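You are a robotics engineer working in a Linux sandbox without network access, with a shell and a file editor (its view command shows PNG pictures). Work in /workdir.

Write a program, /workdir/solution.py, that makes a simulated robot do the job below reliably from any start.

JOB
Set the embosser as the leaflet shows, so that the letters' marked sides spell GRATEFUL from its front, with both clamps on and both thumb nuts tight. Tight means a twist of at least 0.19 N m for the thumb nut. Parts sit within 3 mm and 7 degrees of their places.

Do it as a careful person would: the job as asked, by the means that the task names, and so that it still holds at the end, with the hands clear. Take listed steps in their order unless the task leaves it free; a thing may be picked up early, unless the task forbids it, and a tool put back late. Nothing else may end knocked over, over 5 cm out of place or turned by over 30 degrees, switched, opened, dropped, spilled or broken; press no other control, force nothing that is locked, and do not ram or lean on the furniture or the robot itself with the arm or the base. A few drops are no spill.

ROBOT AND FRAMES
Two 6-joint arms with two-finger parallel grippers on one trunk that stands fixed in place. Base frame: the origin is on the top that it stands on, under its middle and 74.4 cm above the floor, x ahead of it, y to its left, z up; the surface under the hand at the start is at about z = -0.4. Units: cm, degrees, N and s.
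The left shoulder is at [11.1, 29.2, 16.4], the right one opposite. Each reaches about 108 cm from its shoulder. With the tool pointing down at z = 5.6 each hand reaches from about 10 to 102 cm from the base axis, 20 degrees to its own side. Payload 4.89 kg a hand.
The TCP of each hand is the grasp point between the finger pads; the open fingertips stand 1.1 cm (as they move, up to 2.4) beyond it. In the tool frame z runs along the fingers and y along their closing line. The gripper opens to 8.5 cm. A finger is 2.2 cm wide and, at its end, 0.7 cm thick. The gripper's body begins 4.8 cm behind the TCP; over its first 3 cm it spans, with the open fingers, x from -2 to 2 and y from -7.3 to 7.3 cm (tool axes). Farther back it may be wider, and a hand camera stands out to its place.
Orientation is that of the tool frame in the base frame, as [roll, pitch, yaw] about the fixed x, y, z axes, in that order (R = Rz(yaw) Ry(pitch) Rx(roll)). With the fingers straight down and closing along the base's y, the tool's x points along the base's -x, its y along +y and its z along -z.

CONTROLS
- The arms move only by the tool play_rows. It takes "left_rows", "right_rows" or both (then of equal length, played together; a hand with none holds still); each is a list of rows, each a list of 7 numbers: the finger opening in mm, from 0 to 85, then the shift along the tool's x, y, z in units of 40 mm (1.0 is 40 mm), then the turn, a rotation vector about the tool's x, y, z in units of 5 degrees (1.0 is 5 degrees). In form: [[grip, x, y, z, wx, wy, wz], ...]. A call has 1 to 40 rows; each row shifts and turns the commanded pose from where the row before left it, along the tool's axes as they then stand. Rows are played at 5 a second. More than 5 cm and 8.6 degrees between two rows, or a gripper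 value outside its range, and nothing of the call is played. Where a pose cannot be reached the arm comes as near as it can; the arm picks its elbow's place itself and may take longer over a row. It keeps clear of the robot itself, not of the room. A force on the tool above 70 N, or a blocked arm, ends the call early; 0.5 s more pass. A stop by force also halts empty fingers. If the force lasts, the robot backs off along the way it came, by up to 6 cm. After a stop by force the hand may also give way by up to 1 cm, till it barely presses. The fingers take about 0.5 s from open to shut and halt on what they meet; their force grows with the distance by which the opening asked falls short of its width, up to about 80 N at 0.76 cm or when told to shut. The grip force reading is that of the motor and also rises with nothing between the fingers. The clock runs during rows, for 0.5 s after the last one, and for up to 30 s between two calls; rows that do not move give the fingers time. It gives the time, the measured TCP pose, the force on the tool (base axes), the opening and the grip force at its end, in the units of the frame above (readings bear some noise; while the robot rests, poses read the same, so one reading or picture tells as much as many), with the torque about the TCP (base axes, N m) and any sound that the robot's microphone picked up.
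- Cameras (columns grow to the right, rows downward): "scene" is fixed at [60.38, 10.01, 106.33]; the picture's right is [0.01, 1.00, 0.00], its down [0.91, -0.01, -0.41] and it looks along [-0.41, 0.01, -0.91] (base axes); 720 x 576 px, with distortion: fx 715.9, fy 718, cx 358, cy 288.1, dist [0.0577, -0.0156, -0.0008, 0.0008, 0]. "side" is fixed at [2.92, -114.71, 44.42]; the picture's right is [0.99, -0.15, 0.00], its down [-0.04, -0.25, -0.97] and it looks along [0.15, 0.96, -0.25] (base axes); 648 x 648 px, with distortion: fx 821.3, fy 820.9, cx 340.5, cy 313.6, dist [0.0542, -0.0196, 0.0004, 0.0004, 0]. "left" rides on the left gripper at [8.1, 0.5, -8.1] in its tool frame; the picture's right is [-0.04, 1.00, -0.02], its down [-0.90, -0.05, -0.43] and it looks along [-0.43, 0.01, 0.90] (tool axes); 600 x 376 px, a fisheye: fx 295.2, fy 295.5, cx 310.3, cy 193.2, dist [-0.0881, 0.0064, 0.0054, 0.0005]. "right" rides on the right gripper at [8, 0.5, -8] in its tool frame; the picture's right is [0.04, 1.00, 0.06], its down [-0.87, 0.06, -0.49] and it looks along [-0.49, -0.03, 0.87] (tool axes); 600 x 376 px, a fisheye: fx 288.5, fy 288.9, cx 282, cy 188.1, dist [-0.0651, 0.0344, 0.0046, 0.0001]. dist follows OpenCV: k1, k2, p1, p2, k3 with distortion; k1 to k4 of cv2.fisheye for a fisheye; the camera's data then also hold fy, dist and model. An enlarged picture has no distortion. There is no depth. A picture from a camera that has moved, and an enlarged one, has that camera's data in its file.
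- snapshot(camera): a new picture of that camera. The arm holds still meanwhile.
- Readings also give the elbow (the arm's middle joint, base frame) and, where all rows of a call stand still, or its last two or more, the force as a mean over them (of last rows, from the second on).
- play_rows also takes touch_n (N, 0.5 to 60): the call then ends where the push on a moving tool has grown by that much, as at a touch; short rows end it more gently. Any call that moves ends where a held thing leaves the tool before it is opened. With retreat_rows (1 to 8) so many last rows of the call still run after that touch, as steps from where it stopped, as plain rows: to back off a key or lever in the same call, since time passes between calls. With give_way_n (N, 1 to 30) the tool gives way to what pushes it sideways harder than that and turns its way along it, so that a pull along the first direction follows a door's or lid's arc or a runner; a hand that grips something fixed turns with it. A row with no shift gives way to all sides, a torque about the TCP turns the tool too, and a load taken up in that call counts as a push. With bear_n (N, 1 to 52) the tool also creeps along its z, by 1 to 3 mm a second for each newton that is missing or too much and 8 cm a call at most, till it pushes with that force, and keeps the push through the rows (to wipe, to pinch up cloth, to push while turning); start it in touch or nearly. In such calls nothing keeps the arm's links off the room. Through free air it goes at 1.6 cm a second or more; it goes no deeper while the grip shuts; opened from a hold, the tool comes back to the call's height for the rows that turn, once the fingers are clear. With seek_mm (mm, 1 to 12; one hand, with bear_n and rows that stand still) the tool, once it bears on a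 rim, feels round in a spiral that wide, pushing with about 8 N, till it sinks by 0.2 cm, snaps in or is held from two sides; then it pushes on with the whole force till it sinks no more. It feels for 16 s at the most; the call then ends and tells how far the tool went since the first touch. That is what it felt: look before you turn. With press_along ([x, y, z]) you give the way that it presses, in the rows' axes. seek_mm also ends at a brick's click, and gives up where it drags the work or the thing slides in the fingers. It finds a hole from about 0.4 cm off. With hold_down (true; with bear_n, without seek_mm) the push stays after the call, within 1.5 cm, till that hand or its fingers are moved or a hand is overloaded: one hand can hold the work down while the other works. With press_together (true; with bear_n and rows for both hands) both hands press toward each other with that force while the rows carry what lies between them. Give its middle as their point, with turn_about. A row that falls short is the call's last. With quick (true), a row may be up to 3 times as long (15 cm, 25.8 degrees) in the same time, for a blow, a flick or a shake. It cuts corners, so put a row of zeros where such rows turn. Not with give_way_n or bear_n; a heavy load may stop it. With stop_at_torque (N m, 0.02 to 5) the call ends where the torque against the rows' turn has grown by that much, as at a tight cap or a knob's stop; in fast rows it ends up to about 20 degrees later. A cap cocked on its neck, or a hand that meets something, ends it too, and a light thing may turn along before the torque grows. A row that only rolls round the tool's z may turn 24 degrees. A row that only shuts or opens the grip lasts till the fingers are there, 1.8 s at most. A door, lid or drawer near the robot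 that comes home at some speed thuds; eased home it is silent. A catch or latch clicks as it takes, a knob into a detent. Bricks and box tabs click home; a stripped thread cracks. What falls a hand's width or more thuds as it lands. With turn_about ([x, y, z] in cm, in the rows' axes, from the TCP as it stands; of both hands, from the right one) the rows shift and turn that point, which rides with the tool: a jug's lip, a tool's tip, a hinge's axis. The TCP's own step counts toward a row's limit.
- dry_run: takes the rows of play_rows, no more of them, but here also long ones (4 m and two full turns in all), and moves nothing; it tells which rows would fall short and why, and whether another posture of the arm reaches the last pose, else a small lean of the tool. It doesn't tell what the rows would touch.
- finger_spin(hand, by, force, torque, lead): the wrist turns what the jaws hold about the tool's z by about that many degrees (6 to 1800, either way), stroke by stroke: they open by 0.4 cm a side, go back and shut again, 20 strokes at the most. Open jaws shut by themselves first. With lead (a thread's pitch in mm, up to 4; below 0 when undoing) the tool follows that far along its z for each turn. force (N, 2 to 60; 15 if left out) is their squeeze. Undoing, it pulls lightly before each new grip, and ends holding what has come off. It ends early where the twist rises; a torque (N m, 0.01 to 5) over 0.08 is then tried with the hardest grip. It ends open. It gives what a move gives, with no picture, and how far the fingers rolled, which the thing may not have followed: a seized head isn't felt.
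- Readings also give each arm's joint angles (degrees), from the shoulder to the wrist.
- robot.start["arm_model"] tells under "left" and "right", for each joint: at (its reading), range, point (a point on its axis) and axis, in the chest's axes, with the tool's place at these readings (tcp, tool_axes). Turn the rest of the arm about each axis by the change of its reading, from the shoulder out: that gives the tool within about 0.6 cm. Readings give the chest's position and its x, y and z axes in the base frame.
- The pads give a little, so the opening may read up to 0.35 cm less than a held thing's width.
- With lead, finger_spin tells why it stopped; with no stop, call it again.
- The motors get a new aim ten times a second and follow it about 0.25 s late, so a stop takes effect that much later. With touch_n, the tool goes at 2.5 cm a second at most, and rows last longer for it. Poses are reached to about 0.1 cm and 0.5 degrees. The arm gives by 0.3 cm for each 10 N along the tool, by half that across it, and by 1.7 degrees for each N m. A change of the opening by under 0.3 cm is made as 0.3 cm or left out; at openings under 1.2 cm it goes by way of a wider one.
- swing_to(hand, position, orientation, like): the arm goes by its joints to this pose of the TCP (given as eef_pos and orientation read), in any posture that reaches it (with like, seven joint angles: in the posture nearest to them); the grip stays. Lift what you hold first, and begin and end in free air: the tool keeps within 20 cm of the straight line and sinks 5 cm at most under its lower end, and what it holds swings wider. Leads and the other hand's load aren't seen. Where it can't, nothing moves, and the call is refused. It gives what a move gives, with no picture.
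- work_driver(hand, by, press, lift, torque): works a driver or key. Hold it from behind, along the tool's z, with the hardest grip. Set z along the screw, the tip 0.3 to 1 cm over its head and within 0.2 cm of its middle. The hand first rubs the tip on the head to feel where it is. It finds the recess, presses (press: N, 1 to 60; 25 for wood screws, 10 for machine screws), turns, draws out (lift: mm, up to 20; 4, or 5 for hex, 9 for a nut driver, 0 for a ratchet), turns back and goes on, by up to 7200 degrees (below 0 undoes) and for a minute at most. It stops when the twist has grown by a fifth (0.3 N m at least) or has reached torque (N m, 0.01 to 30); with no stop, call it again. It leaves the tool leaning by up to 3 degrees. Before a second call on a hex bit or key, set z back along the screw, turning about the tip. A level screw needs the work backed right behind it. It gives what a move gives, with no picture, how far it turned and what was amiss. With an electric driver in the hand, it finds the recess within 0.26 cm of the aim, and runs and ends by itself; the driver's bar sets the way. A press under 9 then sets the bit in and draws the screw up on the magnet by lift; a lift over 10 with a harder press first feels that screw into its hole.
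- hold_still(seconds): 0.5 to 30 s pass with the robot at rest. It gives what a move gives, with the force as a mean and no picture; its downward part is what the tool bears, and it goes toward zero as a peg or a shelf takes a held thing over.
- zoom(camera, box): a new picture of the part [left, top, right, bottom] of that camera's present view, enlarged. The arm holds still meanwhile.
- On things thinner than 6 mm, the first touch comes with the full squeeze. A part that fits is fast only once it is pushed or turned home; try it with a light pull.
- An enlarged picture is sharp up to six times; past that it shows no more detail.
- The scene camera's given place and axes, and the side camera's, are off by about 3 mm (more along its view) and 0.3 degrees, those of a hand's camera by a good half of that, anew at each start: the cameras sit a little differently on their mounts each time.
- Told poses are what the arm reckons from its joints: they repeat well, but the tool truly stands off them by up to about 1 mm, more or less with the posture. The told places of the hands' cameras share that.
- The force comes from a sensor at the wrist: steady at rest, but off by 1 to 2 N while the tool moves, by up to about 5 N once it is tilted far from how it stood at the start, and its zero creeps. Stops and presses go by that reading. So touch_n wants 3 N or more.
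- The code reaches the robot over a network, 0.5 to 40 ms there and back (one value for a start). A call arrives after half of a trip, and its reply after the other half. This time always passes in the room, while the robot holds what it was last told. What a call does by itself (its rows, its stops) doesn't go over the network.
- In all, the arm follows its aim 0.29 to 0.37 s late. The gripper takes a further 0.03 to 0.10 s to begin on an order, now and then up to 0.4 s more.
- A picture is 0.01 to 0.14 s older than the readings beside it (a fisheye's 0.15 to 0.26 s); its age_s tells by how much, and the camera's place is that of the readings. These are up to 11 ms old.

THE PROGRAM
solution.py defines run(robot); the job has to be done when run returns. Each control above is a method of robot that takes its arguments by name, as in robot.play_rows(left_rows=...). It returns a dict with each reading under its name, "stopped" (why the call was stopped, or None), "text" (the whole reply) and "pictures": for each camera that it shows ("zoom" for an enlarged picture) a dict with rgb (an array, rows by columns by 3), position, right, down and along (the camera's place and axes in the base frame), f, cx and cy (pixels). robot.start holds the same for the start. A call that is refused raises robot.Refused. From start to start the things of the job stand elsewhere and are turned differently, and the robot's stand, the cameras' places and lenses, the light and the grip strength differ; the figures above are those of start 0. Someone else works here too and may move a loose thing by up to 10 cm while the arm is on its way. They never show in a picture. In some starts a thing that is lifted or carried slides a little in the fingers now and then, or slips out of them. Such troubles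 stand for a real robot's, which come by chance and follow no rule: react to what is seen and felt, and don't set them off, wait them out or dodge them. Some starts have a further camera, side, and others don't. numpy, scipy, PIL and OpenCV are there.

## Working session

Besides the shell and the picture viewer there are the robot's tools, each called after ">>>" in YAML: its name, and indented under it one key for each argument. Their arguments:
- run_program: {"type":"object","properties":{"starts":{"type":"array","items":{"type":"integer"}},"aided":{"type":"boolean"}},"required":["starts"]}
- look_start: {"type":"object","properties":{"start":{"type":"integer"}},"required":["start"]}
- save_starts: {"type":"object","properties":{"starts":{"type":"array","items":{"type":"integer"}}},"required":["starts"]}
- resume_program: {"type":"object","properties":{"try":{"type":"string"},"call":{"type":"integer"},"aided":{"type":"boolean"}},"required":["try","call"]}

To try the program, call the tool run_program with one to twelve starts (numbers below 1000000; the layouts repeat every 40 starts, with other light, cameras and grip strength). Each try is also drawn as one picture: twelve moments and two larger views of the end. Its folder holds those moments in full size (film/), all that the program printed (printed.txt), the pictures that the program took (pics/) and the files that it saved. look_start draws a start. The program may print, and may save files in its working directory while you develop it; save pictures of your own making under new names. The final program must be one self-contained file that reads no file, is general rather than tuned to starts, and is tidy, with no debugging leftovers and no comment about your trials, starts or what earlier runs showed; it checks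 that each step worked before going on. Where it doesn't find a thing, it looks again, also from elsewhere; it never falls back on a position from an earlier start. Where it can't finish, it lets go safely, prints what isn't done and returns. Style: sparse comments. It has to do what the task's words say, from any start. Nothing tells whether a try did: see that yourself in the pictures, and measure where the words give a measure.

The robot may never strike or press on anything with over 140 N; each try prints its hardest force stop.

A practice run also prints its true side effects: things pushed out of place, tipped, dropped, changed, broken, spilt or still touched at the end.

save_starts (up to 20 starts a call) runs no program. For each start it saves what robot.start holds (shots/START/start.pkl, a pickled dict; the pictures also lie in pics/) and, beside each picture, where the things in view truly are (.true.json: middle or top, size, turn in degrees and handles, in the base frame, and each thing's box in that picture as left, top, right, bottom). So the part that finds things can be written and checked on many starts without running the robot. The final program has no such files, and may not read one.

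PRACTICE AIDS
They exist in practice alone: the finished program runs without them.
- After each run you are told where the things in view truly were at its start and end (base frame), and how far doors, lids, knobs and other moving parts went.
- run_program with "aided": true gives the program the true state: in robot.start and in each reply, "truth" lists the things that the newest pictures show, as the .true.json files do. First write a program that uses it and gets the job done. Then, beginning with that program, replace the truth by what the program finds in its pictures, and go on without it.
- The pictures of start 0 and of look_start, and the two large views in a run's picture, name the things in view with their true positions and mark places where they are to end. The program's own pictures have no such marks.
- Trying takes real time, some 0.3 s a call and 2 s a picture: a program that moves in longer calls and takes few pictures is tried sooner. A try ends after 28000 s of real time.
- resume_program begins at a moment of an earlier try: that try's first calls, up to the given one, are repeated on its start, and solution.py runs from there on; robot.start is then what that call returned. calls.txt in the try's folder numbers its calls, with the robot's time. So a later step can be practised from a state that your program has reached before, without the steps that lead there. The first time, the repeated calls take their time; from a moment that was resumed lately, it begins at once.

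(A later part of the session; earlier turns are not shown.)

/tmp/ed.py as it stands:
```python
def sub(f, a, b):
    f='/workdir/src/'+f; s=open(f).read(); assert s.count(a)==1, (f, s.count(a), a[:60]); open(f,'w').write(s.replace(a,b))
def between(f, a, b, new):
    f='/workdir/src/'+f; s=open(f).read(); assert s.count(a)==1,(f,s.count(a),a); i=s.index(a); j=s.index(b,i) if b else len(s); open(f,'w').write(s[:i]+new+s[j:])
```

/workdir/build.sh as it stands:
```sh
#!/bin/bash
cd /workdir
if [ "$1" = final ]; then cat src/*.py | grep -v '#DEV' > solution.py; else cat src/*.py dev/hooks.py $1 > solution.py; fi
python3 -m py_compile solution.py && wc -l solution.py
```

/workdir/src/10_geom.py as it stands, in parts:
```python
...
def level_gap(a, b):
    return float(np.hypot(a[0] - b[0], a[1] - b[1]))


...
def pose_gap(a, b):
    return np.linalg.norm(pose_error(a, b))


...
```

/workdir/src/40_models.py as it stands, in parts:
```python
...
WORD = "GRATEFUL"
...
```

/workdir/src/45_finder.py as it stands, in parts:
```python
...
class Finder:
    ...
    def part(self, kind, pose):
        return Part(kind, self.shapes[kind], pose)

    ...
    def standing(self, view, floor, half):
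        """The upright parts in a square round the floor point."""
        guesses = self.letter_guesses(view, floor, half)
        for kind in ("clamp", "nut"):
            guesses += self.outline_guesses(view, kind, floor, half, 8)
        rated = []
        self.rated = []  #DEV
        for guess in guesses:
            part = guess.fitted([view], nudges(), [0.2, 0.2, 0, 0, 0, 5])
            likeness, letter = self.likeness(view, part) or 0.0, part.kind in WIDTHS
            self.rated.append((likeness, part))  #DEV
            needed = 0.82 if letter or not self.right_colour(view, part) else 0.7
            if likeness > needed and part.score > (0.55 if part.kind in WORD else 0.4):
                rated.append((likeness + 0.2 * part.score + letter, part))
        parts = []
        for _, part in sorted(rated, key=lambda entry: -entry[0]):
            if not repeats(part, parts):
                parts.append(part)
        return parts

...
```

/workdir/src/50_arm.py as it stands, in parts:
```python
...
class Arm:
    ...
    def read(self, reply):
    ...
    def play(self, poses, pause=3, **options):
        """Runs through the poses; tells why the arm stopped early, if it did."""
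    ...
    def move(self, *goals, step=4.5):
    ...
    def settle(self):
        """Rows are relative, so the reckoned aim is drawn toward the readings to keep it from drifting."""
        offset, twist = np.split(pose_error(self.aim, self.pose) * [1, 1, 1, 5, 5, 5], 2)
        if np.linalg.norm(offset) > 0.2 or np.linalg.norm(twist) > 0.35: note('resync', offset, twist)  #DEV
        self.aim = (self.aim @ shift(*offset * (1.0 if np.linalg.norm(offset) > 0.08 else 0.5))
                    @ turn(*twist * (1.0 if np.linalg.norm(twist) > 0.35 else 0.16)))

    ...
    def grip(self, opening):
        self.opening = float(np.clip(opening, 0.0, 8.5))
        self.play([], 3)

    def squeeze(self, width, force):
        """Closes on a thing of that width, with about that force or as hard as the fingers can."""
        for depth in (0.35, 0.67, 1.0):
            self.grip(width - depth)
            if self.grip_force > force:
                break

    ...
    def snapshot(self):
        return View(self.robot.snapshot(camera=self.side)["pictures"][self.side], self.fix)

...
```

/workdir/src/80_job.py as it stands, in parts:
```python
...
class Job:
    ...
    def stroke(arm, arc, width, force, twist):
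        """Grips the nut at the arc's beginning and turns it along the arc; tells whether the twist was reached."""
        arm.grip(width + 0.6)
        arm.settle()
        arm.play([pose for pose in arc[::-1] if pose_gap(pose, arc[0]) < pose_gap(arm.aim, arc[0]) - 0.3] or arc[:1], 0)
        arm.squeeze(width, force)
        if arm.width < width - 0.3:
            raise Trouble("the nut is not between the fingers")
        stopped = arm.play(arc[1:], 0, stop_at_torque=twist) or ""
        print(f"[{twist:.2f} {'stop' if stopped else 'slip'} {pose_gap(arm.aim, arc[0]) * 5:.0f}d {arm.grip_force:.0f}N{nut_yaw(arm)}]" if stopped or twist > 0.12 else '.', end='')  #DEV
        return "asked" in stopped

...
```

```bash
cd /workdir; cat > /tmp/e.py <<'E'
exec(open('/workdir/dev/ed.py').read())
sub('45_finder.py',"(0.55 if part.kind in WORD else 0.4)","(0.55 if part.kind in WORD and likeness < 0.93 else 0.4)")
sub('80_job.py',"""        arm.settle()
        arm.play([pose for pose in arc[::-1] if pose_gap(pose, arc[0]) < pose_gap(arm.aim, arc[0]) - 0.3] or arc[:1], 0)
""","""        arm.play([pose for pose in arc[::-1] if pose_gap(pose, arc[0]) < pose_gap(arm.aim, arc[0]) - 0.3] or arc[:1], 2)
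        arm.settle()
        if level_gap(arm.aim[:3, 3], arc[0][:3, 3]) > 0.05:
            arm.move(arc[0])
""")
E
python3 /tmp/e.py; cat > /tmp/x.py <<'E'
_slots = list_slots
def list_slots(): return [s for s in _slots() if s.name.startswith('left')]
def nut_state(arm):
    T = arm.robot.snapshot(camera=arm.side)['truth']
    T = [t for t in (T['things'] if isinstance(T, dict) else T) if t['name'] == 'thumb nut' and level_gap(t['centre'], arm.pose[:3, 3]) < 3]
    return f"y{T[0].get('turn', T[0].get('yaw')):.0f} z{T[0]['centre'][2]}" if T else 'y?'
def stroke(arm, arc, width, force, twist):
    def st(tag):
        e = (arm.pose[:3, 3] - arc[0][:3, 3]) @ arm.pose[:3, :3]; f = (arm.force - F0[0]) @ arm.pose[:3, :3]
        print(tag, '%d,%d,%d' % tuple(np.rint(100 * e)), 'F%d,%d,%d' % tuple(np.rint(f)), end=' | ')
    if not F0: F0.append(arm.force)
    arm.grip(width + 0.6); st('open w%.2f' % arm.width)
    arm.play([pose for pose in arc[::-1] if pose_gap(pose, arc[0]) < pose_gap(arm.aim, arc[0]) - 0.3] or arc[:1], 2); st('back')
    arm.settle()
    if level_gap(arm.aim[:3, 3], arc[0][:3, 3]) > 0.05:
        arm.move(arc[0]); st('fix')
    y0 = nut_state(arm)
    arm.squeeze(width, force); st('sq%.0f' % arm.grip_force)
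    stopped = arm.play(arc[1:], 0, stop_at_torque=twist) or ""; st('end')
    print(y0, nut_state(arm), 'STOP %.2f' % twist if stopped else '')
    return "asked" in stopped
F0 = []
Job.stroke = staticmethod(stroke)
E
./build.sh /tmp/x.py
```

```text
2005 solution.py
```

>>> run_program:
  starts: [30,38,70,78,12,7]
  aided: true

```text
start 30: the program ran to its end; ended at 553 s after 394 calls; force stops 0; side effects: none; picture: runs/032_start30/film.png
truly, at the start (base frame, cm): letter g stamp middle [17.2, 5.9, 1.7], turned -7.0 degrees; letter r stamp middle [17.2, 11.7, 1.7], turned -37.0 degrees; letter a stamp middle [12.5, 6.1, 1.7], turned -40.0 degrees; letter t stamp middle [30.4, -34.3, 1.7], turned -2.0 degrees; letter e stamp middle [22.1, 16.0, 1.7], turned -1.0 degrees; letter f stamp middle [22.4, 5.3, 1.7], turned -58.0 degrees; letter u stamp middle [17.2, 16.7, 1.7], turned -49.0 degrees; letter l stamp middle [11.2, 17.7, 1.7], turned -31.0 degrees; end clamp middle [34.7, -32.2, 1.5], turned -114.0 degrees; end clamp middle [41.0, -33.4, 1.5], turned -119.0 degrees; thumb nut middle [27.8, -29.1, 1.0], turned 135.0 degrees; thumb nut middle [30.6, -39.9, 1.0], turned 115.0 degrees; leaflet middle [55.0, -5.2, 13.7], turned -86.0 degrees; bead jar middle [56.6, -42.0, 4.9], turned -173.0 degrees; new plate middle [37.1, -57.4, 2.2], turned -86.0 degrees; letter p stamp middle [21.4, 11.4, 1.7], turned -89.0 degrees
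truly, at the end (base frame, cm): letter g stamp middle [17.2, 5.9, 1.7], turned -7.0 degrees; letter r stamp middle [17.2, 11.7, 1.7], turned -37.0 degrees; letter a stamp middle [12.5, 6.1, 1.7], turned -40.0 degrees; letter t stamp middle [30.4, -34.3, 1.7], turned -2.0 degrees; letter e stamp middle [22.1, 16.0, 1.7], turned -1.0 degrees; letter f stamp middle [22.4, 5.3, 1.7], turned -58.0 degrees; letter u stamp middle [17.2, 16.7, 1.7], turned -49.0 degrees; letter l stamp middle [11.2, 17.7, 1.7], turned -31.0 degrees; end clamp middle [34.7, -32.2, 1.5], turned -114.0 degrees; end clamp middle [31.8, 3.2, 2.7], turned -87.0 degrees; thumb nut middle [31.7, 4.6, 3.2], turned -65.0 degrees; thumb nut middle [30.6, -39.9, 1.0], turned 115.0 degrees
                                                                                                                                                                                                                                                                                                                                                                                                                                                                                                                                                                                                                                                                                                                                                                                                                                                                                                                                                                                                                                                                                                                                                                                                                                                                                                                                                                                                                                                                                                                                                                                                                                                                                                 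                                                                                                                                                                                                                                                                                                                                                                                                                                                                                                                                                                                                                                                                                                                                                                                                                                                                      MISSING [] troubles 0 cpu 16

start 38: the program ran to its end; ended at 581 s after 397 calls; force stops 0; side effects: none; picture: runs/032_start38/film.png
truly, at the start (base frame, cm): letter g stamp middle [33.8, 64.5, 1.7], turned 76.0 degrees; letter r stamp middle [32.6, 70.9, 1.7], turned -62.0 degrees; letter a stamp middle [28.4, 64.4, 1.7], turned 99.0 degrees; letter t stamp middle [13.3, 23.2, 1.7], turned -165.0 degrees; letter e stamp middle [35.4, 75.5, 1.7], turned 176.0 degrees; letter f stamp middle [38.6, 64.4, 1.7], turned -176.0 degrees; letter u stamp middle [31.1, 75.4, 1.7], turned 66.0 degrees; letter l stamp middle [27.7, 75.0, 1.7], turned -69.0 degrees; end clamp middle [17.8, 20.8, 1.5], turned 144.0 degrees; end clamp middle [23.1, 19.2, 1.5], turned 78.0 degrees; thumb nut middle [17.3, 28.8, 1.0], turned -174.0 degrees; thumb nut middle [11.4, 18.5, 1.0], turned -155.0 degrees; leather bracelet middle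 [17.4, 109.5, 3.9], turned -99.0 degrees; bead jar middle [64.8, -3.8, 5.0], turned -39.0 degrees; cap nut middle [30.6, 107.8, 0.6], turned -75.0 degrees; leather bracelet middle [18.1, 114.2, 3.9], turned -99.0 degrees
truly, at the end (base frame, cm): letter g stamp middle [33.8, 64.5, 1.7], turned 76.0 degrees; letter r stamp middle [32.6, 70.9, 1.7], turned -62.0 degrees; letter a stamp middle [28.4, 64.4, 1.7], turned 99.0 degrees; letter t stamp middle [13.3, 23.2, 1.7], turned -165.0 degrees; letter e stamp middle [35.4, 75.5, 1.7], turned 176.0 degrees; letter f stamp middle [38.6, 64.4, 1.7], turned -176.0 degrees; letter u stamp middle [31.1, 75.4, 1.7], turned 66.0 degrees; letter l stamp middle [27.7, 75.0, 1.7], turned -69.0 degrees; end clamp middle [17.8, 20.8, 1.5], turned 144.0 degrees; end clamp middle [39.3, 50.5, 2.6], turned -99.0 degrees; thumb nut middle [17.3, 28.8, 1.0], turned -174.0 degrees; thumb nut middle [39.5, 52.0, 3.1], turned -86.0 degrees
                                                                                                                                                                                                                                                                                                                                                                                                                                                                                                                                                                                                                                                                                                                                                                                                                                                                                                                                                                                                                                                                                                                                                                                                                                                                                                                                                                                                                                                               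                                                                                                                                                                                                                                                                                                                                                                                                                                                                                                                                                                                                                                                                                                                                                                                                                                                                                                                                                                                                                                                                                                        MISSING [] troubles 0 cpu 16

start 70: the program ran to its end; ended at 545 s after 382 calls; force stops 0; side effects: none; picture: runs/032_start70/film.png
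truly, at the start (base frame, cm): letter g stamp middle [17.2, 5.9, 1.7], turned -7.0 degrees; letter r stamp middle [17.2, 11.7, 1.7], turned -37.0 degrees; letter a stamp middle [12.5, 6.1, 1.7], turned -40.0 degrees; letter t stamp middle [30.4, -34.3, 1.7], turned -2.0 degrees; letter e stamp middle [22.1, 16.0, 1.7], turned -1.0 degrees; letter f stamp middle [22.4, 5.3, 1.7], turned -58.0 degrees; letter u stamp middle [17.2, 16.7, 1.7], turned -49.0 degrees; letter l stamp middle [11.2, 17.7, 1.7], turned -31.0 degrees; end clamp middle [34.7, -32.2, 1.5], turned -114.0 degrees; end clamp middle [41.0, -33.4, 1.5], turned -119.0 degrees; thumb nut middle [27.8, -29.1, 1.0], turned 135.0 degrees; thumb nut middle [30.6, -39.9, 1.0], turned 115.0 degrees; leaflet middle [55.0, -5.2, 13.7], turned -86.0 degrees; bead jar middle [56.6, -42.0, 4.9], turned -173.0 degrees; new plate middle [37.1, -57.4, 2.2], turned -86.0 degrees; pen pot middle [37.5, 27.7, 4.8], turned -156.0 degrees
truly, at the end (base frame, cm): letter g stamp middle [17.2, 5.9, 1.7], turned -7.0 degrees; letter r stamp middle [17.2, 11.7, 1.7], turned -37.0 degrees; letter a stamp middle [12.5, 6.1, 1.7], turned -40.0 degrees; letter t stamp middle [30.4, -34.3, 1.7], turned -2.0 degrees; letter e stamp middle [22.1, 16.0, 1.7], turned -1.0 degrees; letter f stamp middle [22.4, 5.3, 1.7], turned -58.0 degrees; letter u stamp middle [17.2, 16.7, 1.7], turned -49.0 degrees; letter l stamp middle [11.2, 17.7, 1.7], turned -31.0 degrees; end clamp middle [34.7, -32.2, 1.5], turned -114.0 degrees; end clamp middle [31.8, 3.0, 2.7], turned -86.0 degrees; thumb nut middle [31.7, 4.6, 3.2], turned -59.0 degrees; thumb nut middle [30.6, -39.8, 1.0], turned 115.0 degrees
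                                                                                                                                                                                                                                                                                                                                                                                                                                                                                                                                                                                                                                                                                                                                                                                                                                                                                                                                                                                                                                                                                                                                                                                                                                                                                                                                                                                                                                                                                                                                                                                                                                                                                                                                                                                                                                                                                                                                                                                                                                                                                                                                                                                                                                                                                                                                                                                                                                                                                                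                                                                       MISSING [] troubles 0 cpu 16

start 78: the program ran to its end; ended at 455 s after 322 calls; force stops 0; side effects: none; picture: runs/032_start78/film.png
truly, at the start (base frame, cm): letter g stamp middle [33.8, 64.5, 1.7], turned 76.0 degrees; letter r stamp middle [32.6, 70.9, 1.7], turned -62.0 degrees; letter a stamp middle [28.4, 64.4, 1.7], turned 99.0 degrees; letter t stamp middle [13.4, 23.2, 1.7], turned -165.0 degrees; letter e stamp middle [35.4, 75.5, 1.7], turned 176.0 degrees; letter f stamp middle [38.6, 64.4, 1.7], turned -176.0 degrees; letter u stamp middle [31.2, 75.4, 1.7], turned 66.0 degrees; letter l stamp middle [27.7, 75.0, 1.7], turned -69.0 degrees; end clamp middle [17.8, 20.8, 1.5], turned 144.0 degrees; end clamp middle [23.1, 19.2, 1.5], turned 78.0 degrees; thumb nut middle [17.3, 28.8, 1.0], turned -174.0 degrees; thumb nut middle [11.4, 18.5, 1.0], turned -155.0 degrees; bead jar middle [64.8, -3.8, 5.0], turned -39.0 degrees; leather bracelet middle [17.4, 109.5, 3.9], turned -99.0 degrees; leather bracelet middle [18.2, 114.2, 3.9], turned -99.0 degrees; cap nut middle [30.6, 107.8, 0.6], turned -75.0 degrees
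truly, at the end (base frame, cm): letter g stamp middle [33.8, 64.5, 1.7], turned 76.0 degrees; letter r stamp middle [32.6, 70.9, 1.7], turned -62.0 degrees; letter a stamp middle [28.4, 64.4, 1.7], turned 99.0 degrees; letter t stamp middle [13.4, 23.2, 1.7], turned -165.0 degrees; letter e stamp middle [35.4, 75.5, 1.7], turned 176.0 degrees; letter f stamp middle [38.6, 64.4, 1.7], turned -176.0 degrees; letter u stamp middle [31.2, 75.4, 1.7], turned 66.0 degrees; letter l stamp middle [27.7, 75.0, 1.7], turned -69.0 degrees; end clamp middle [17.8, 20.8, 1.5], turned 144.0 degrees; end clamp middle [39.3, 50.6, 2.6], turned -100.0 degrees; thumb nut middle [17.3, 28.8, 1.0], turned -174.0 degrees; thumb nut middle [39.6, 52.0, 3.1], turned -94.0 degrees
                                                                                                                                                                                                                                                                                                                                                                                                                                                                                                                                                                                                                                                                                                                                                                                                                                                                                                                                                                                                                                                                                                                                                                                                                                                                                                                                                                                                                                                                                                                                                                                                                                                                                            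                                                                                                                                                                                                                                                                                                                                                                                                                                                                                                                                                                                                                                                                                                                                                                                                                                                                           MISSING [] troubles 0 cpu 16

start 12: the program ran to its end; ended at 546 s after 392 calls; force stops 0; side effects: none; picture: runs/032_start12/film.png
truly, at the start (base frame, cm): letter g stamp middle [10.5, 75.9, 0.9], turned -129.0 degrees; letter r stamp middle [13.4, 80.4, 0.9], turned -177.0 degrees; letter a stamp middle [6.0, 78.0, 0.9], turned -123.0 degrees; letter t stamp middle [22.1, 22.9, 0.9], turned 97.0 degrees; letter e stamp middle [18.7, 85.6, 0.9], turned 173.0 degrees; letter f stamp middle [15.4, 73.7, 0.9], turned 93.0 degrees; letter u stamp middle [14.7, 85.7, 0.9], turned -165.0 degrees; letter l stamp middle [9.5, 86.6, 0.9], turned 32.0 degrees; end clamp middle [26.4, 22.2, 0.7], turned -115.0 degrees; end clamp middle [31.4, 24.2, 0.7], turned 55.0 degrees; thumb nut middle [21.0, 28.4, 0.3], turned -62.0 degrees; thumb nut middle [19.9, 18.2, 0.3], turned 162.0 degrees; letter p stamp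 middle [17.4, 79.4, 1.0], turned -105.0 degrees; new plate middle [33.4, -1.6, 1.3], turned -85.0 degrees; new band middle [27.7, -2.0, 1.2], turned -85.0 degrees; parts rest middle [30.5, -1.8, -0.1], turned -85.0 degrees
truly, at the end (base frame, cm): letter g stamp middle [10.5, 75.9, 0.9], turned -129.0 degrees; letter r stamp middle [13.4, 80.4, 0.9], turned -177.0 degrees; letter a stamp middle [6.0, 78.0, 0.9], turned -123.0 degrees; letter t stamp middle [22.1, 22.9, 0.9], turned 97.0 degrees; letter e stamp middle [18.7, 85.6, 0.9], turned 173.0 degrees; letter f stamp middle [15.4, 73.7, 0.9], turned 93.0 degrees; letter u stamp middle [14.7, 85.7, 0.9], turned -165.0 degrees; letter l stamp middle [9.5, 86.6, 0.9], turned 32.0 degrees; end clamp middle [26.4, 22.2, 0.7], turned -115.0 degrees; end clamp middle [27.5, 58.1, 1.8], turned -85.0 degrees; thumb nut middle [21.0, 28.4, 0.3], turned -62.0 degrees; thumb nut middle [27.5, 59.4, 2.3], turned 125.0 degrees
                                                                                                                                                                                                                                                                                                                                                                                                                                                                                                                                                                                                                                                                                                                                                                                                                                                                                                                                                                                                                                                                                                                                                                                                                                                                                                                                                                                                                                                             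                                                                                                                                                                                                                                                                                                                                                                                                                                                                                                                                                                                                                                                                                                                                                                                                                                                                                                                                                                                                                                                                                                          MISSING [] troubles 0 cpu 16

start 7: the program ran to its end; ended at 455 s after 332 calls; force stops 0; side effects: none; picture: runs/032_start7/film.png
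truly, at the start (base frame, cm): letter g stamp middle [24.5, 29.9, 1.4], turned -84.0 degrees; letter r stamp middle [27.2, 33.2, 1.4], turned 38.0 degrees; letter a stamp middle [20.1, 33.4, 1.4], turned 157.0 degrees; letter t stamp middle [23.7, -27.4, 1.3], turned -53.0 degrees; letter e stamp middle [36.1, 34.7, 1.4], turned 41.0 degrees; letter f stamp middle [27.6, 27.6, 1.4], turned -89.0 degrees; letter u stamp middle [31.9, 36.3, 1.4], turned 17.0 degrees; letter l stamp middle [27.7, 41.2, 1.4], turned -3.0 degrees; end clamp middle [28.4, -24.9, 1.1], turned 103.0 degrees; end clamp middle [33.3, -24.9, 1.1], turned 104.0 degrees; thumb nut middle [23.1, -19.2, 0.6], turned 142.0 degrees; thumb nut middle [22.8, -32.1, 0.6], turned -165.0 degrees; leaflet middle [58.1, -3.5, 12.6], turned -86.0 degrees; bead jar middle [64.0, -37.2, 4.6], turned 150.0 degrees; letter p stamp middle [31.8, 30.5, 1.3], turned -135.0 degrees; clamp tray middle [28.5, -25.8, 0.0], turned -88.0 degrees
truly, at the end (base frame, cm): letter g stamp middle [24.5, 29.9, 1.4], turned -84.0 degrees; letter r stamp middle [27.2, 33.2, 1.4], turned 38.0 degrees; letter a stamp middle [20.1, 33.4, 1.4], turned 157.0 degrees; letter t stamp middle [23.7, -27.4, 1.3], turned -53.0 degrees; letter e stamp middle [36.1, 34.7, 1.4], turned 41.0 degrees; letter f stamp middle [27.6, 27.6, 1.4], turned -89.0 degrees; letter u stamp middle [31.9, 36.3, 1.4], turned 17.0 degrees; letter l stamp middle [27.7, 41.2, 1.4], turned -3.0 degrees; end clamp middle [28.4, -24.9, 1.1], turned 103.0 degrees; end clamp middle [34.1, 13.0, 2.4], turned -89.0 degrees; thumb nut middle [34.0, 14.5, 2.9], turned 108.0 degrees; thumb nut middle [22.8, -32.1, 0.6], turned -165.0 degrees
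                                                                                                                                                                                                                                                                                                                                                                                                                                                                                                                                                                                                                                                                                                                                                                                                                                                                                                                                                                                                                                                                                                                                                                                                                                                                                                                                                                                                                                                                                                                                                                                                                                                                                                                                                                                                                                                                                                                                                                                                                                                                                                                                                                                                                                                                                                                                                                                                                                                                                                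                                                                       MISSING [] troubles 0 cpu 18
```

```bash
cd /workdir; cat > /tmp/s.py <<'E'
import re,sys
for s in sys.argv[2:]:
    t=open(f'/workdir/runs/{sys.argv[1]}_start{s}/printed.txt').read(); t=re.sub(r'resync \[[^]]*\] \[[^]]*\]\n','',t)
    L=[l for l in t.split('\n') if l.startswith(('open','[last'))]
    print('==',s,len(L),[l for l in t.split('\n') if l.startswith(('  eased','SEAT left thumb'))])
    for i,l in enumerate(L):
        if (s=='38' and (i%3==0 or i>len(L)-16)) or (s!='38' and i%14==0): print(i,l.replace('open ','').replace(' | ','|'))
    print(' '.join(re.sub(r'.*sq(\d+).* y(\S+) z\S+ y(\S+) z\S+ (?:STOP)?(.*)',r'[\1N \2>\3\4]',l) for l in L[-12:]))
E
python3 /tmp/s.py 032 38 30 70 78 12 7
```

```text
== 38 34 ['  eased [0.06, -0.03, -0.13]', '  eased [-0.01, 0.01, 0.51]', 'SEAT left thumb nut [-0.04, -0.0, 0.45, -0.0] 0.871 1.0 186.8', 'SEAT left thumb nut [0.0, -0.01, -0.02, 0.0] 0.83 1.0 565.2', 'SEAT left thumb nut [-0.01, 0.02, -0.17, 0.0] 0.727 1.0 570.0']
0 w3.20 4,-4,0 F0,0,0|back 4,-4,0 F0,0,0|sq30 4,1,1 F0,0,0|end 4,2,4 F3,-1,-1|y15 z3.6 y-65 z3.6 
3 w3.24 -2,7,-6 F0,-1,0|back -6,1,-2 F2,0,0|sq30 -7,2,-2 F1,0,0|end 0,3,-1 F0,0,0|y135 z3.5 y55 z3.5 
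6 w3.24 -6,5,-5 F0,-1,0|back -5,-4,-3 F1,0,0|sq30 -4,1,-3 F1,-1,0|end -2,2,0 F0,-1,0|y-105 z3.5 y176 z3.4 
9 w3.24 5,1,-2 F0,-2,-1|back 7,2,3 F1,0,1|fix -2,-7,-6 F1,0,0|sq30 -3,3,-3 F3,4,-1|end 0,3,-1 F0,-1,-1|y16 z3.4 y-64 z3.4 
12 w3.20 1,2,-3 F0,-2,1|back -1,2,1 F1,0,0|sq18 -1,2,0 F1,-1,0|end 2,3,2 F0,0,-1|y136 z3.3 y57 z3.3 
15 w3.20 -2,-3,3 F1,0,0|back 3,-1,4 F0,0,0|sq30 4,2,4 F1,0,0|end 8,1,2 F3,-1,0|y-103 z3.3 y177 z3.2 
18 w3.20 4,5,-3 F1,-1,0|back 9,0,-1 F0,0,0|fix -5,-6,2 F0,0,0|sq31 -7,3,3 F-3,1,0|end -3,4,4 F-4,1,4|y17 z3.2 y-64 z3.2 
19 w3.16 -4,2,14 F0,0,0|back -1,6,-7 F0,0,0|fix -4,-3,5 F0,0,0|sq24 -4,1,6 F-3,2,-1|end 0,2,8 F1,3,0|y-64 z3.2 y-144 z3.1 
20 w3.24 0,2,8 F0,0,0|back 4,0,1 F0,0,0|sq24 4,2,1 F1,0,0|end 9,2,5 F4,1,0|y-144 z3.1 y136 z3.1 
21 w3.24 9,2,5 F0,0,0|back 3,-1,-2 F1,0,0|sq30 3,1,-3 F1,0,0|end 6,1,1 F0,0,0|y136 z3.1 y56 z3.1 
22 w3.16 6,1,1 F0,0,0|back -2,2,4 F1,0,1|sq24 -2,2,4 F1,0,0|end -1,3,6 F-1,-1,3|y56 z3.1 y-24 z3.1 
23 w3.24 4,3,-5 F0,-1,0|back -2,5,-1 F1,1,0|sq24 -2,5,-2 F1,0,0|end 5,4,0 F0,0,-1|y-24 z3.1 y-84 z3.1 STOP 0.12
24 w3.16 5,4,0 F0,-1,0|back -2,4,2 F1,0,0|sq30 -1,3,1 F1,-1,0|end 4,3,1 F0,-1,1|y-84 z3.1 y-86 z3.1 
25 w3.20 3,3,-1 F0,0,0|back -2,4,2 F1,1,0|sq31 -1,3,-3 F1,2,-2|end -1,3,-2 F1,0,0|y-86 z3.1 y-79 z3.1 STOP 0.12
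26 w3.16 -1,3,-2 F0,0,1|back -1,3,-2 F1,-1,0|sq30 -1,3,-2 F1,0,-1|end -1,3,-1 F1,0,0|y-79 z3.1 y-86 z3.1 STOP 0.38
27 w3.20 -1,3,-1 F0,0,0|back -2,4,0 F1,0,1|sq31 -1,3,0 F0,0,-1|end 0,3,1 F1,0,-1|y-86 z3.1 y-86 z3.1 STOP 0.12
28 w3.20 -1,3,1 F1,0,0|back -1,3,2 F1,0,-1|sq31 0,2,1 F0,1,-2|end -2,4,2 F0,-1,0|y-86 z3.1 y-86 z3.1 
29 w3.20 -1,3,3 F0,-1,0|back -2,0,-1 F0,0,1|sq30 -2,2,0 F0,-1,1|end -1,3,0 F1,0,1|y-86 z3.1 y-86 z3.1 STOP 0.12
30 w3.20 -1,3,1 F1,0,0|back -1,3,1 F1,0,1|sq30 -1,3,1 F1,1,0|end 0,3,2 F1,-1,0|y-86 z3.1 y-86 z3.1 STOP 0.36
31 w3.20 -1,3,2 F1,-1,1|back -1,3,3 F1,-1,1|sq31 -1,2,3 F0,-2,1|end 0,2,4 F0,0,0|y-86 z3.1 y-86 z3.1 STOP 0.12
32 w3.24 1,3,4 F0,0,1|back 1,3,4 F0,0,1|sq31 0,2,3 F0,1,0|end 0,3,5 F0,-1,0|y-86 z3.1 y-86 z3.1 STOP 0.36
33 [last 2 False y-86]
[24N 56>-24] [24N -24>-84 0.12] [30N -84>-86] [31N -86>-79 0.12] [30N -79>-86 0.38] [31N -86>-86 0.12] [31N -86>-86] [30N -86>-86 0.12] [30N -86>-86 0.36] [31N -86>-86 0.12] [31N -86>-86 0.36] [last 2 False y-86]
== 30 39 ['  eased [-0.02, -0.01, 0.02]', '  eased [0.01, 0.01, 0.7]', 'SEAT left thumb nut [-0.06, -0.0, 0.72, 0.0] 0.914 1.0 180.0', 'SEAT left thumb nut [-0.02, -0.01, -0.09, 0.0] 0.866 1.0 540.2', 'SEAT left thumb nut [-0.02, 0.01, -0.15, -0.0] 0.751 1.0 543.7']
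0 w3.27 3,2,1 F0,0,0|back 3,2,1 F0,0,0|sq21 2,3,0 F0,0,0|end 4,-1,2 F0,0,0|y49 z4.0 y-32 z3.9 
14 w3.33 -6,-2,3 F0,0,0|back 0,2,1 F0,0,0|sq22 0,-1,1 F0,0,0|end -1,-1,3 F0,0,0|y9 z3.6 y-70 z3.6 
28 w3.35 -2,0,0 F-1,0,0|back -1,-3,2 F0,0,0|sq34 -1,1,2 F0,0,0|end -3,0,7 F0,0,0|y-30 z3.3 y-110 z3.3 
[22N 50>-30] [34N -30>-110] [22N -110>170] [22N 170>90] [34N 90>9] [21N 9>-46 0.12] [44N -46>-50 0.40] [43N -49>-51 0.12] [43N -51>-55 0.40] [55N -55>-59 0.12] [55N -59>-60 0.40] [last 2 True y-65]
== 70 39 ['  eased [0.1, 0.0, -0.0]', '  eased [-0.04, -0.01, 0.65]', 'SEAT left thumb nut [-0.02, -0.0, 0.7, 0.0] 0.889 1.0 180.6', 'SEAT left thumb nut [-0.04, -0.0, -0.07, -0.0] 0.839 1.0 530.7', 'SEAT left thumb nut [-0.01, 0.02, -0.17, 0.0] 0.705 1.0 535.7']
0 w3.28 6,1,1 F0,0,0|back 6,1,1 F0,0,0|sq21 4,-1,0 F0,0,0|end -1,-4,3 F1,0,0|y49 z4.0 y-31 z3.9 
14 w3.33 0,-1,3 F0,0,0|back 0,-1,5 F0,0,0|sq27 -1,-1,4 F0,0,0|end -4,-4,5 F-2,-2,1|y10 z3.6 y-70 z3.6 
28 w3.36 -5,-2,2 F0,0,1|back 0,6,3 F0,0,1|sq19 0,-1,2 F0,-2,0|end -4,-3,4 F0,0,0|y-30 z3.3 y-110 z3.3 
[27N 50>-29] [19N -30>-110] [26N -110>170] [28N 170>90] [21N 90>10] [27N 10>-38 0.12] [55N -38>-49 0.40] [68N -48>-50 0.12] [55N -50>-53 0.40] [54N -53>-55 0.12] [54N -55>-59 0.40] [last 2 False y-59]
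== 78 30 ['  eased [-0.12, 0.01, 0.19]', '  eased [0.05, -0.04, 0.45]', 'SEAT left thumb nut [-0.04, -0.02, 0.44, 0.0] 0.891 1.0 176.3', 'SEAT left thumb nut [-0.05, -0.01, -0.1, 0.0] 0.877 1.0 440.4', 'SEAT left thumb nut [-0.08, 0.01, -0.16, 0.0] 0.823 1.0 445.0']
0 w3.19 -1,2,4 F0,0,0|back -1,2,4 F0,0,0|sq22 -1,-4,1 F3,-2,-2|end 5,8,4 F2,4,0|y15 z3.6 y-65 z3.6 
14 w3.19 5,9,1 F0,0,0|back -2,0,2 F0,0,0|sq24 -1,-3,0 F0,0,0|end 5,10,2 F1,5,0|y-27 z3.3 y-108 z3.2 
28 w3.19 2,-4,-2 F0,0,0|back 2,-4,-2 F0,0,0|sq46 2,-4,-3 F0,-1,0|end 0,1,-1 F0,0,0|y-94 z3.1 y-94 z3.1 STOP 0.40
[19N 13>-67] [22N -67>-147] [24N -147>133] [20N 132>54] [22N 54>-27] [24N -27>-73 0.12] [50N -73>-94 0.40] [46N -94>-94 0.12] [46N -94>-94 0.40] [46N -94>-94 0.12] [46N -94>-94 0.40] [last 2 False y-94]
== 12 36 ['  eased [-0.01, -0.02, 2.26]', '  eased [0.25, -0.01, 2.21]', '  eased [-0.18, -0.04, 0.13]', '  eased [-0.08, -0.04, 0.52]', 'SEAT left thumb nut [-0.07, -0.01, 0.49, -0.0] 0.929 1.0 211.8', 'SEAT left thumb nut [-0.02, 0.0, -0.09, 0.0] 0.874 1.0 531.2', 'SEAT left thumb nut [-0.02, 0.01, -0.15, 0.0] 0.845 1.0 535.7']
0 w3.09 0,3,4 F0,0,0|back 0,3,4 F0,0,0|sq20 -2,-6,4 F0,-2,1|end -2,6,8 F0,4,0|y77 z2.8 y6 z2.8 
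14 w3.15 2,-5,-2 F1,0,0|back 3,1,0 F0,1,0|sq20 1,-5,-3 F0,-3,1|end 0,6,-2 F1,1,1|y149 z2.5 y76 z2.5 
28 w3.13 1,7,1 F1,0,1|back -2,2,0 F1,1,1|sq20 -2,-8,-2 F0,-3,0|end -4,6,1 F1,5,1|y-137 z2.3 y152 z2.3 
[20N 151>79] [20N 79>8] [20N 8>-64] [20N -64>-137] [20N -137>152] [20N 152>140 0.12] [41N 140>128 0.40] [42N 128>128 0.12] [41N 128>126 0.40] [42N 126>126 0.12] [41N 126>126 0.40] [last 2 False y125]
== 7 30 ['  eased [0.13, 0.01, 0.11]', '  eased [0.01, -0.03, 0.46]', 'SEAT left thumb nut [0.0, -0.01, 0.48, -0.0] 0.867 1.0 183.3', 'SEAT left thumb nut [0.0, -0.0, -0.07, 0.0] 0.754 1.0 439.7', 'SEAT left thumb nut [-0.02, 0.01, -0.14, -0.0] 0.763 1.0 445.0']
0 w3.37 6,0,-6 F0,0,0|back 7,1,-6 F0,0,0|fix -7,6,8 F0,0,0|sq31 -5,1,5 F0,0,0|end 2,1,4 F1,3,1|y159 z3.4 y79 z3.4 
14 w3.40 -1,0,0 F1,0,1|back -1,-1,2 F0,1,0|sq23 -1,1,2 F0,1,0|end 1,2,4 F2,2,0|y119 z3.1 y39 z3.1 
28 w3.43 2,2,0 F-1,0,0|back 2,2,0 F0,0,0|sq52 3,3,-1 F-1,0,-1|end 1,3,0 F0,0,0|y113 z2.9 y112 z2.9 STOP 0.40
[30N 158>78] [23N 78>-2] [22N -2>-82] [30N -82>-162] [23N -162>122] [23N 122>118 0.12] [47N 118>109 0.40] [48N 109>111 0.12] [53N 111>110 0.40] [49N 110>113 0.12] [52N 113>112 0.40] [last 2 True y108]
```

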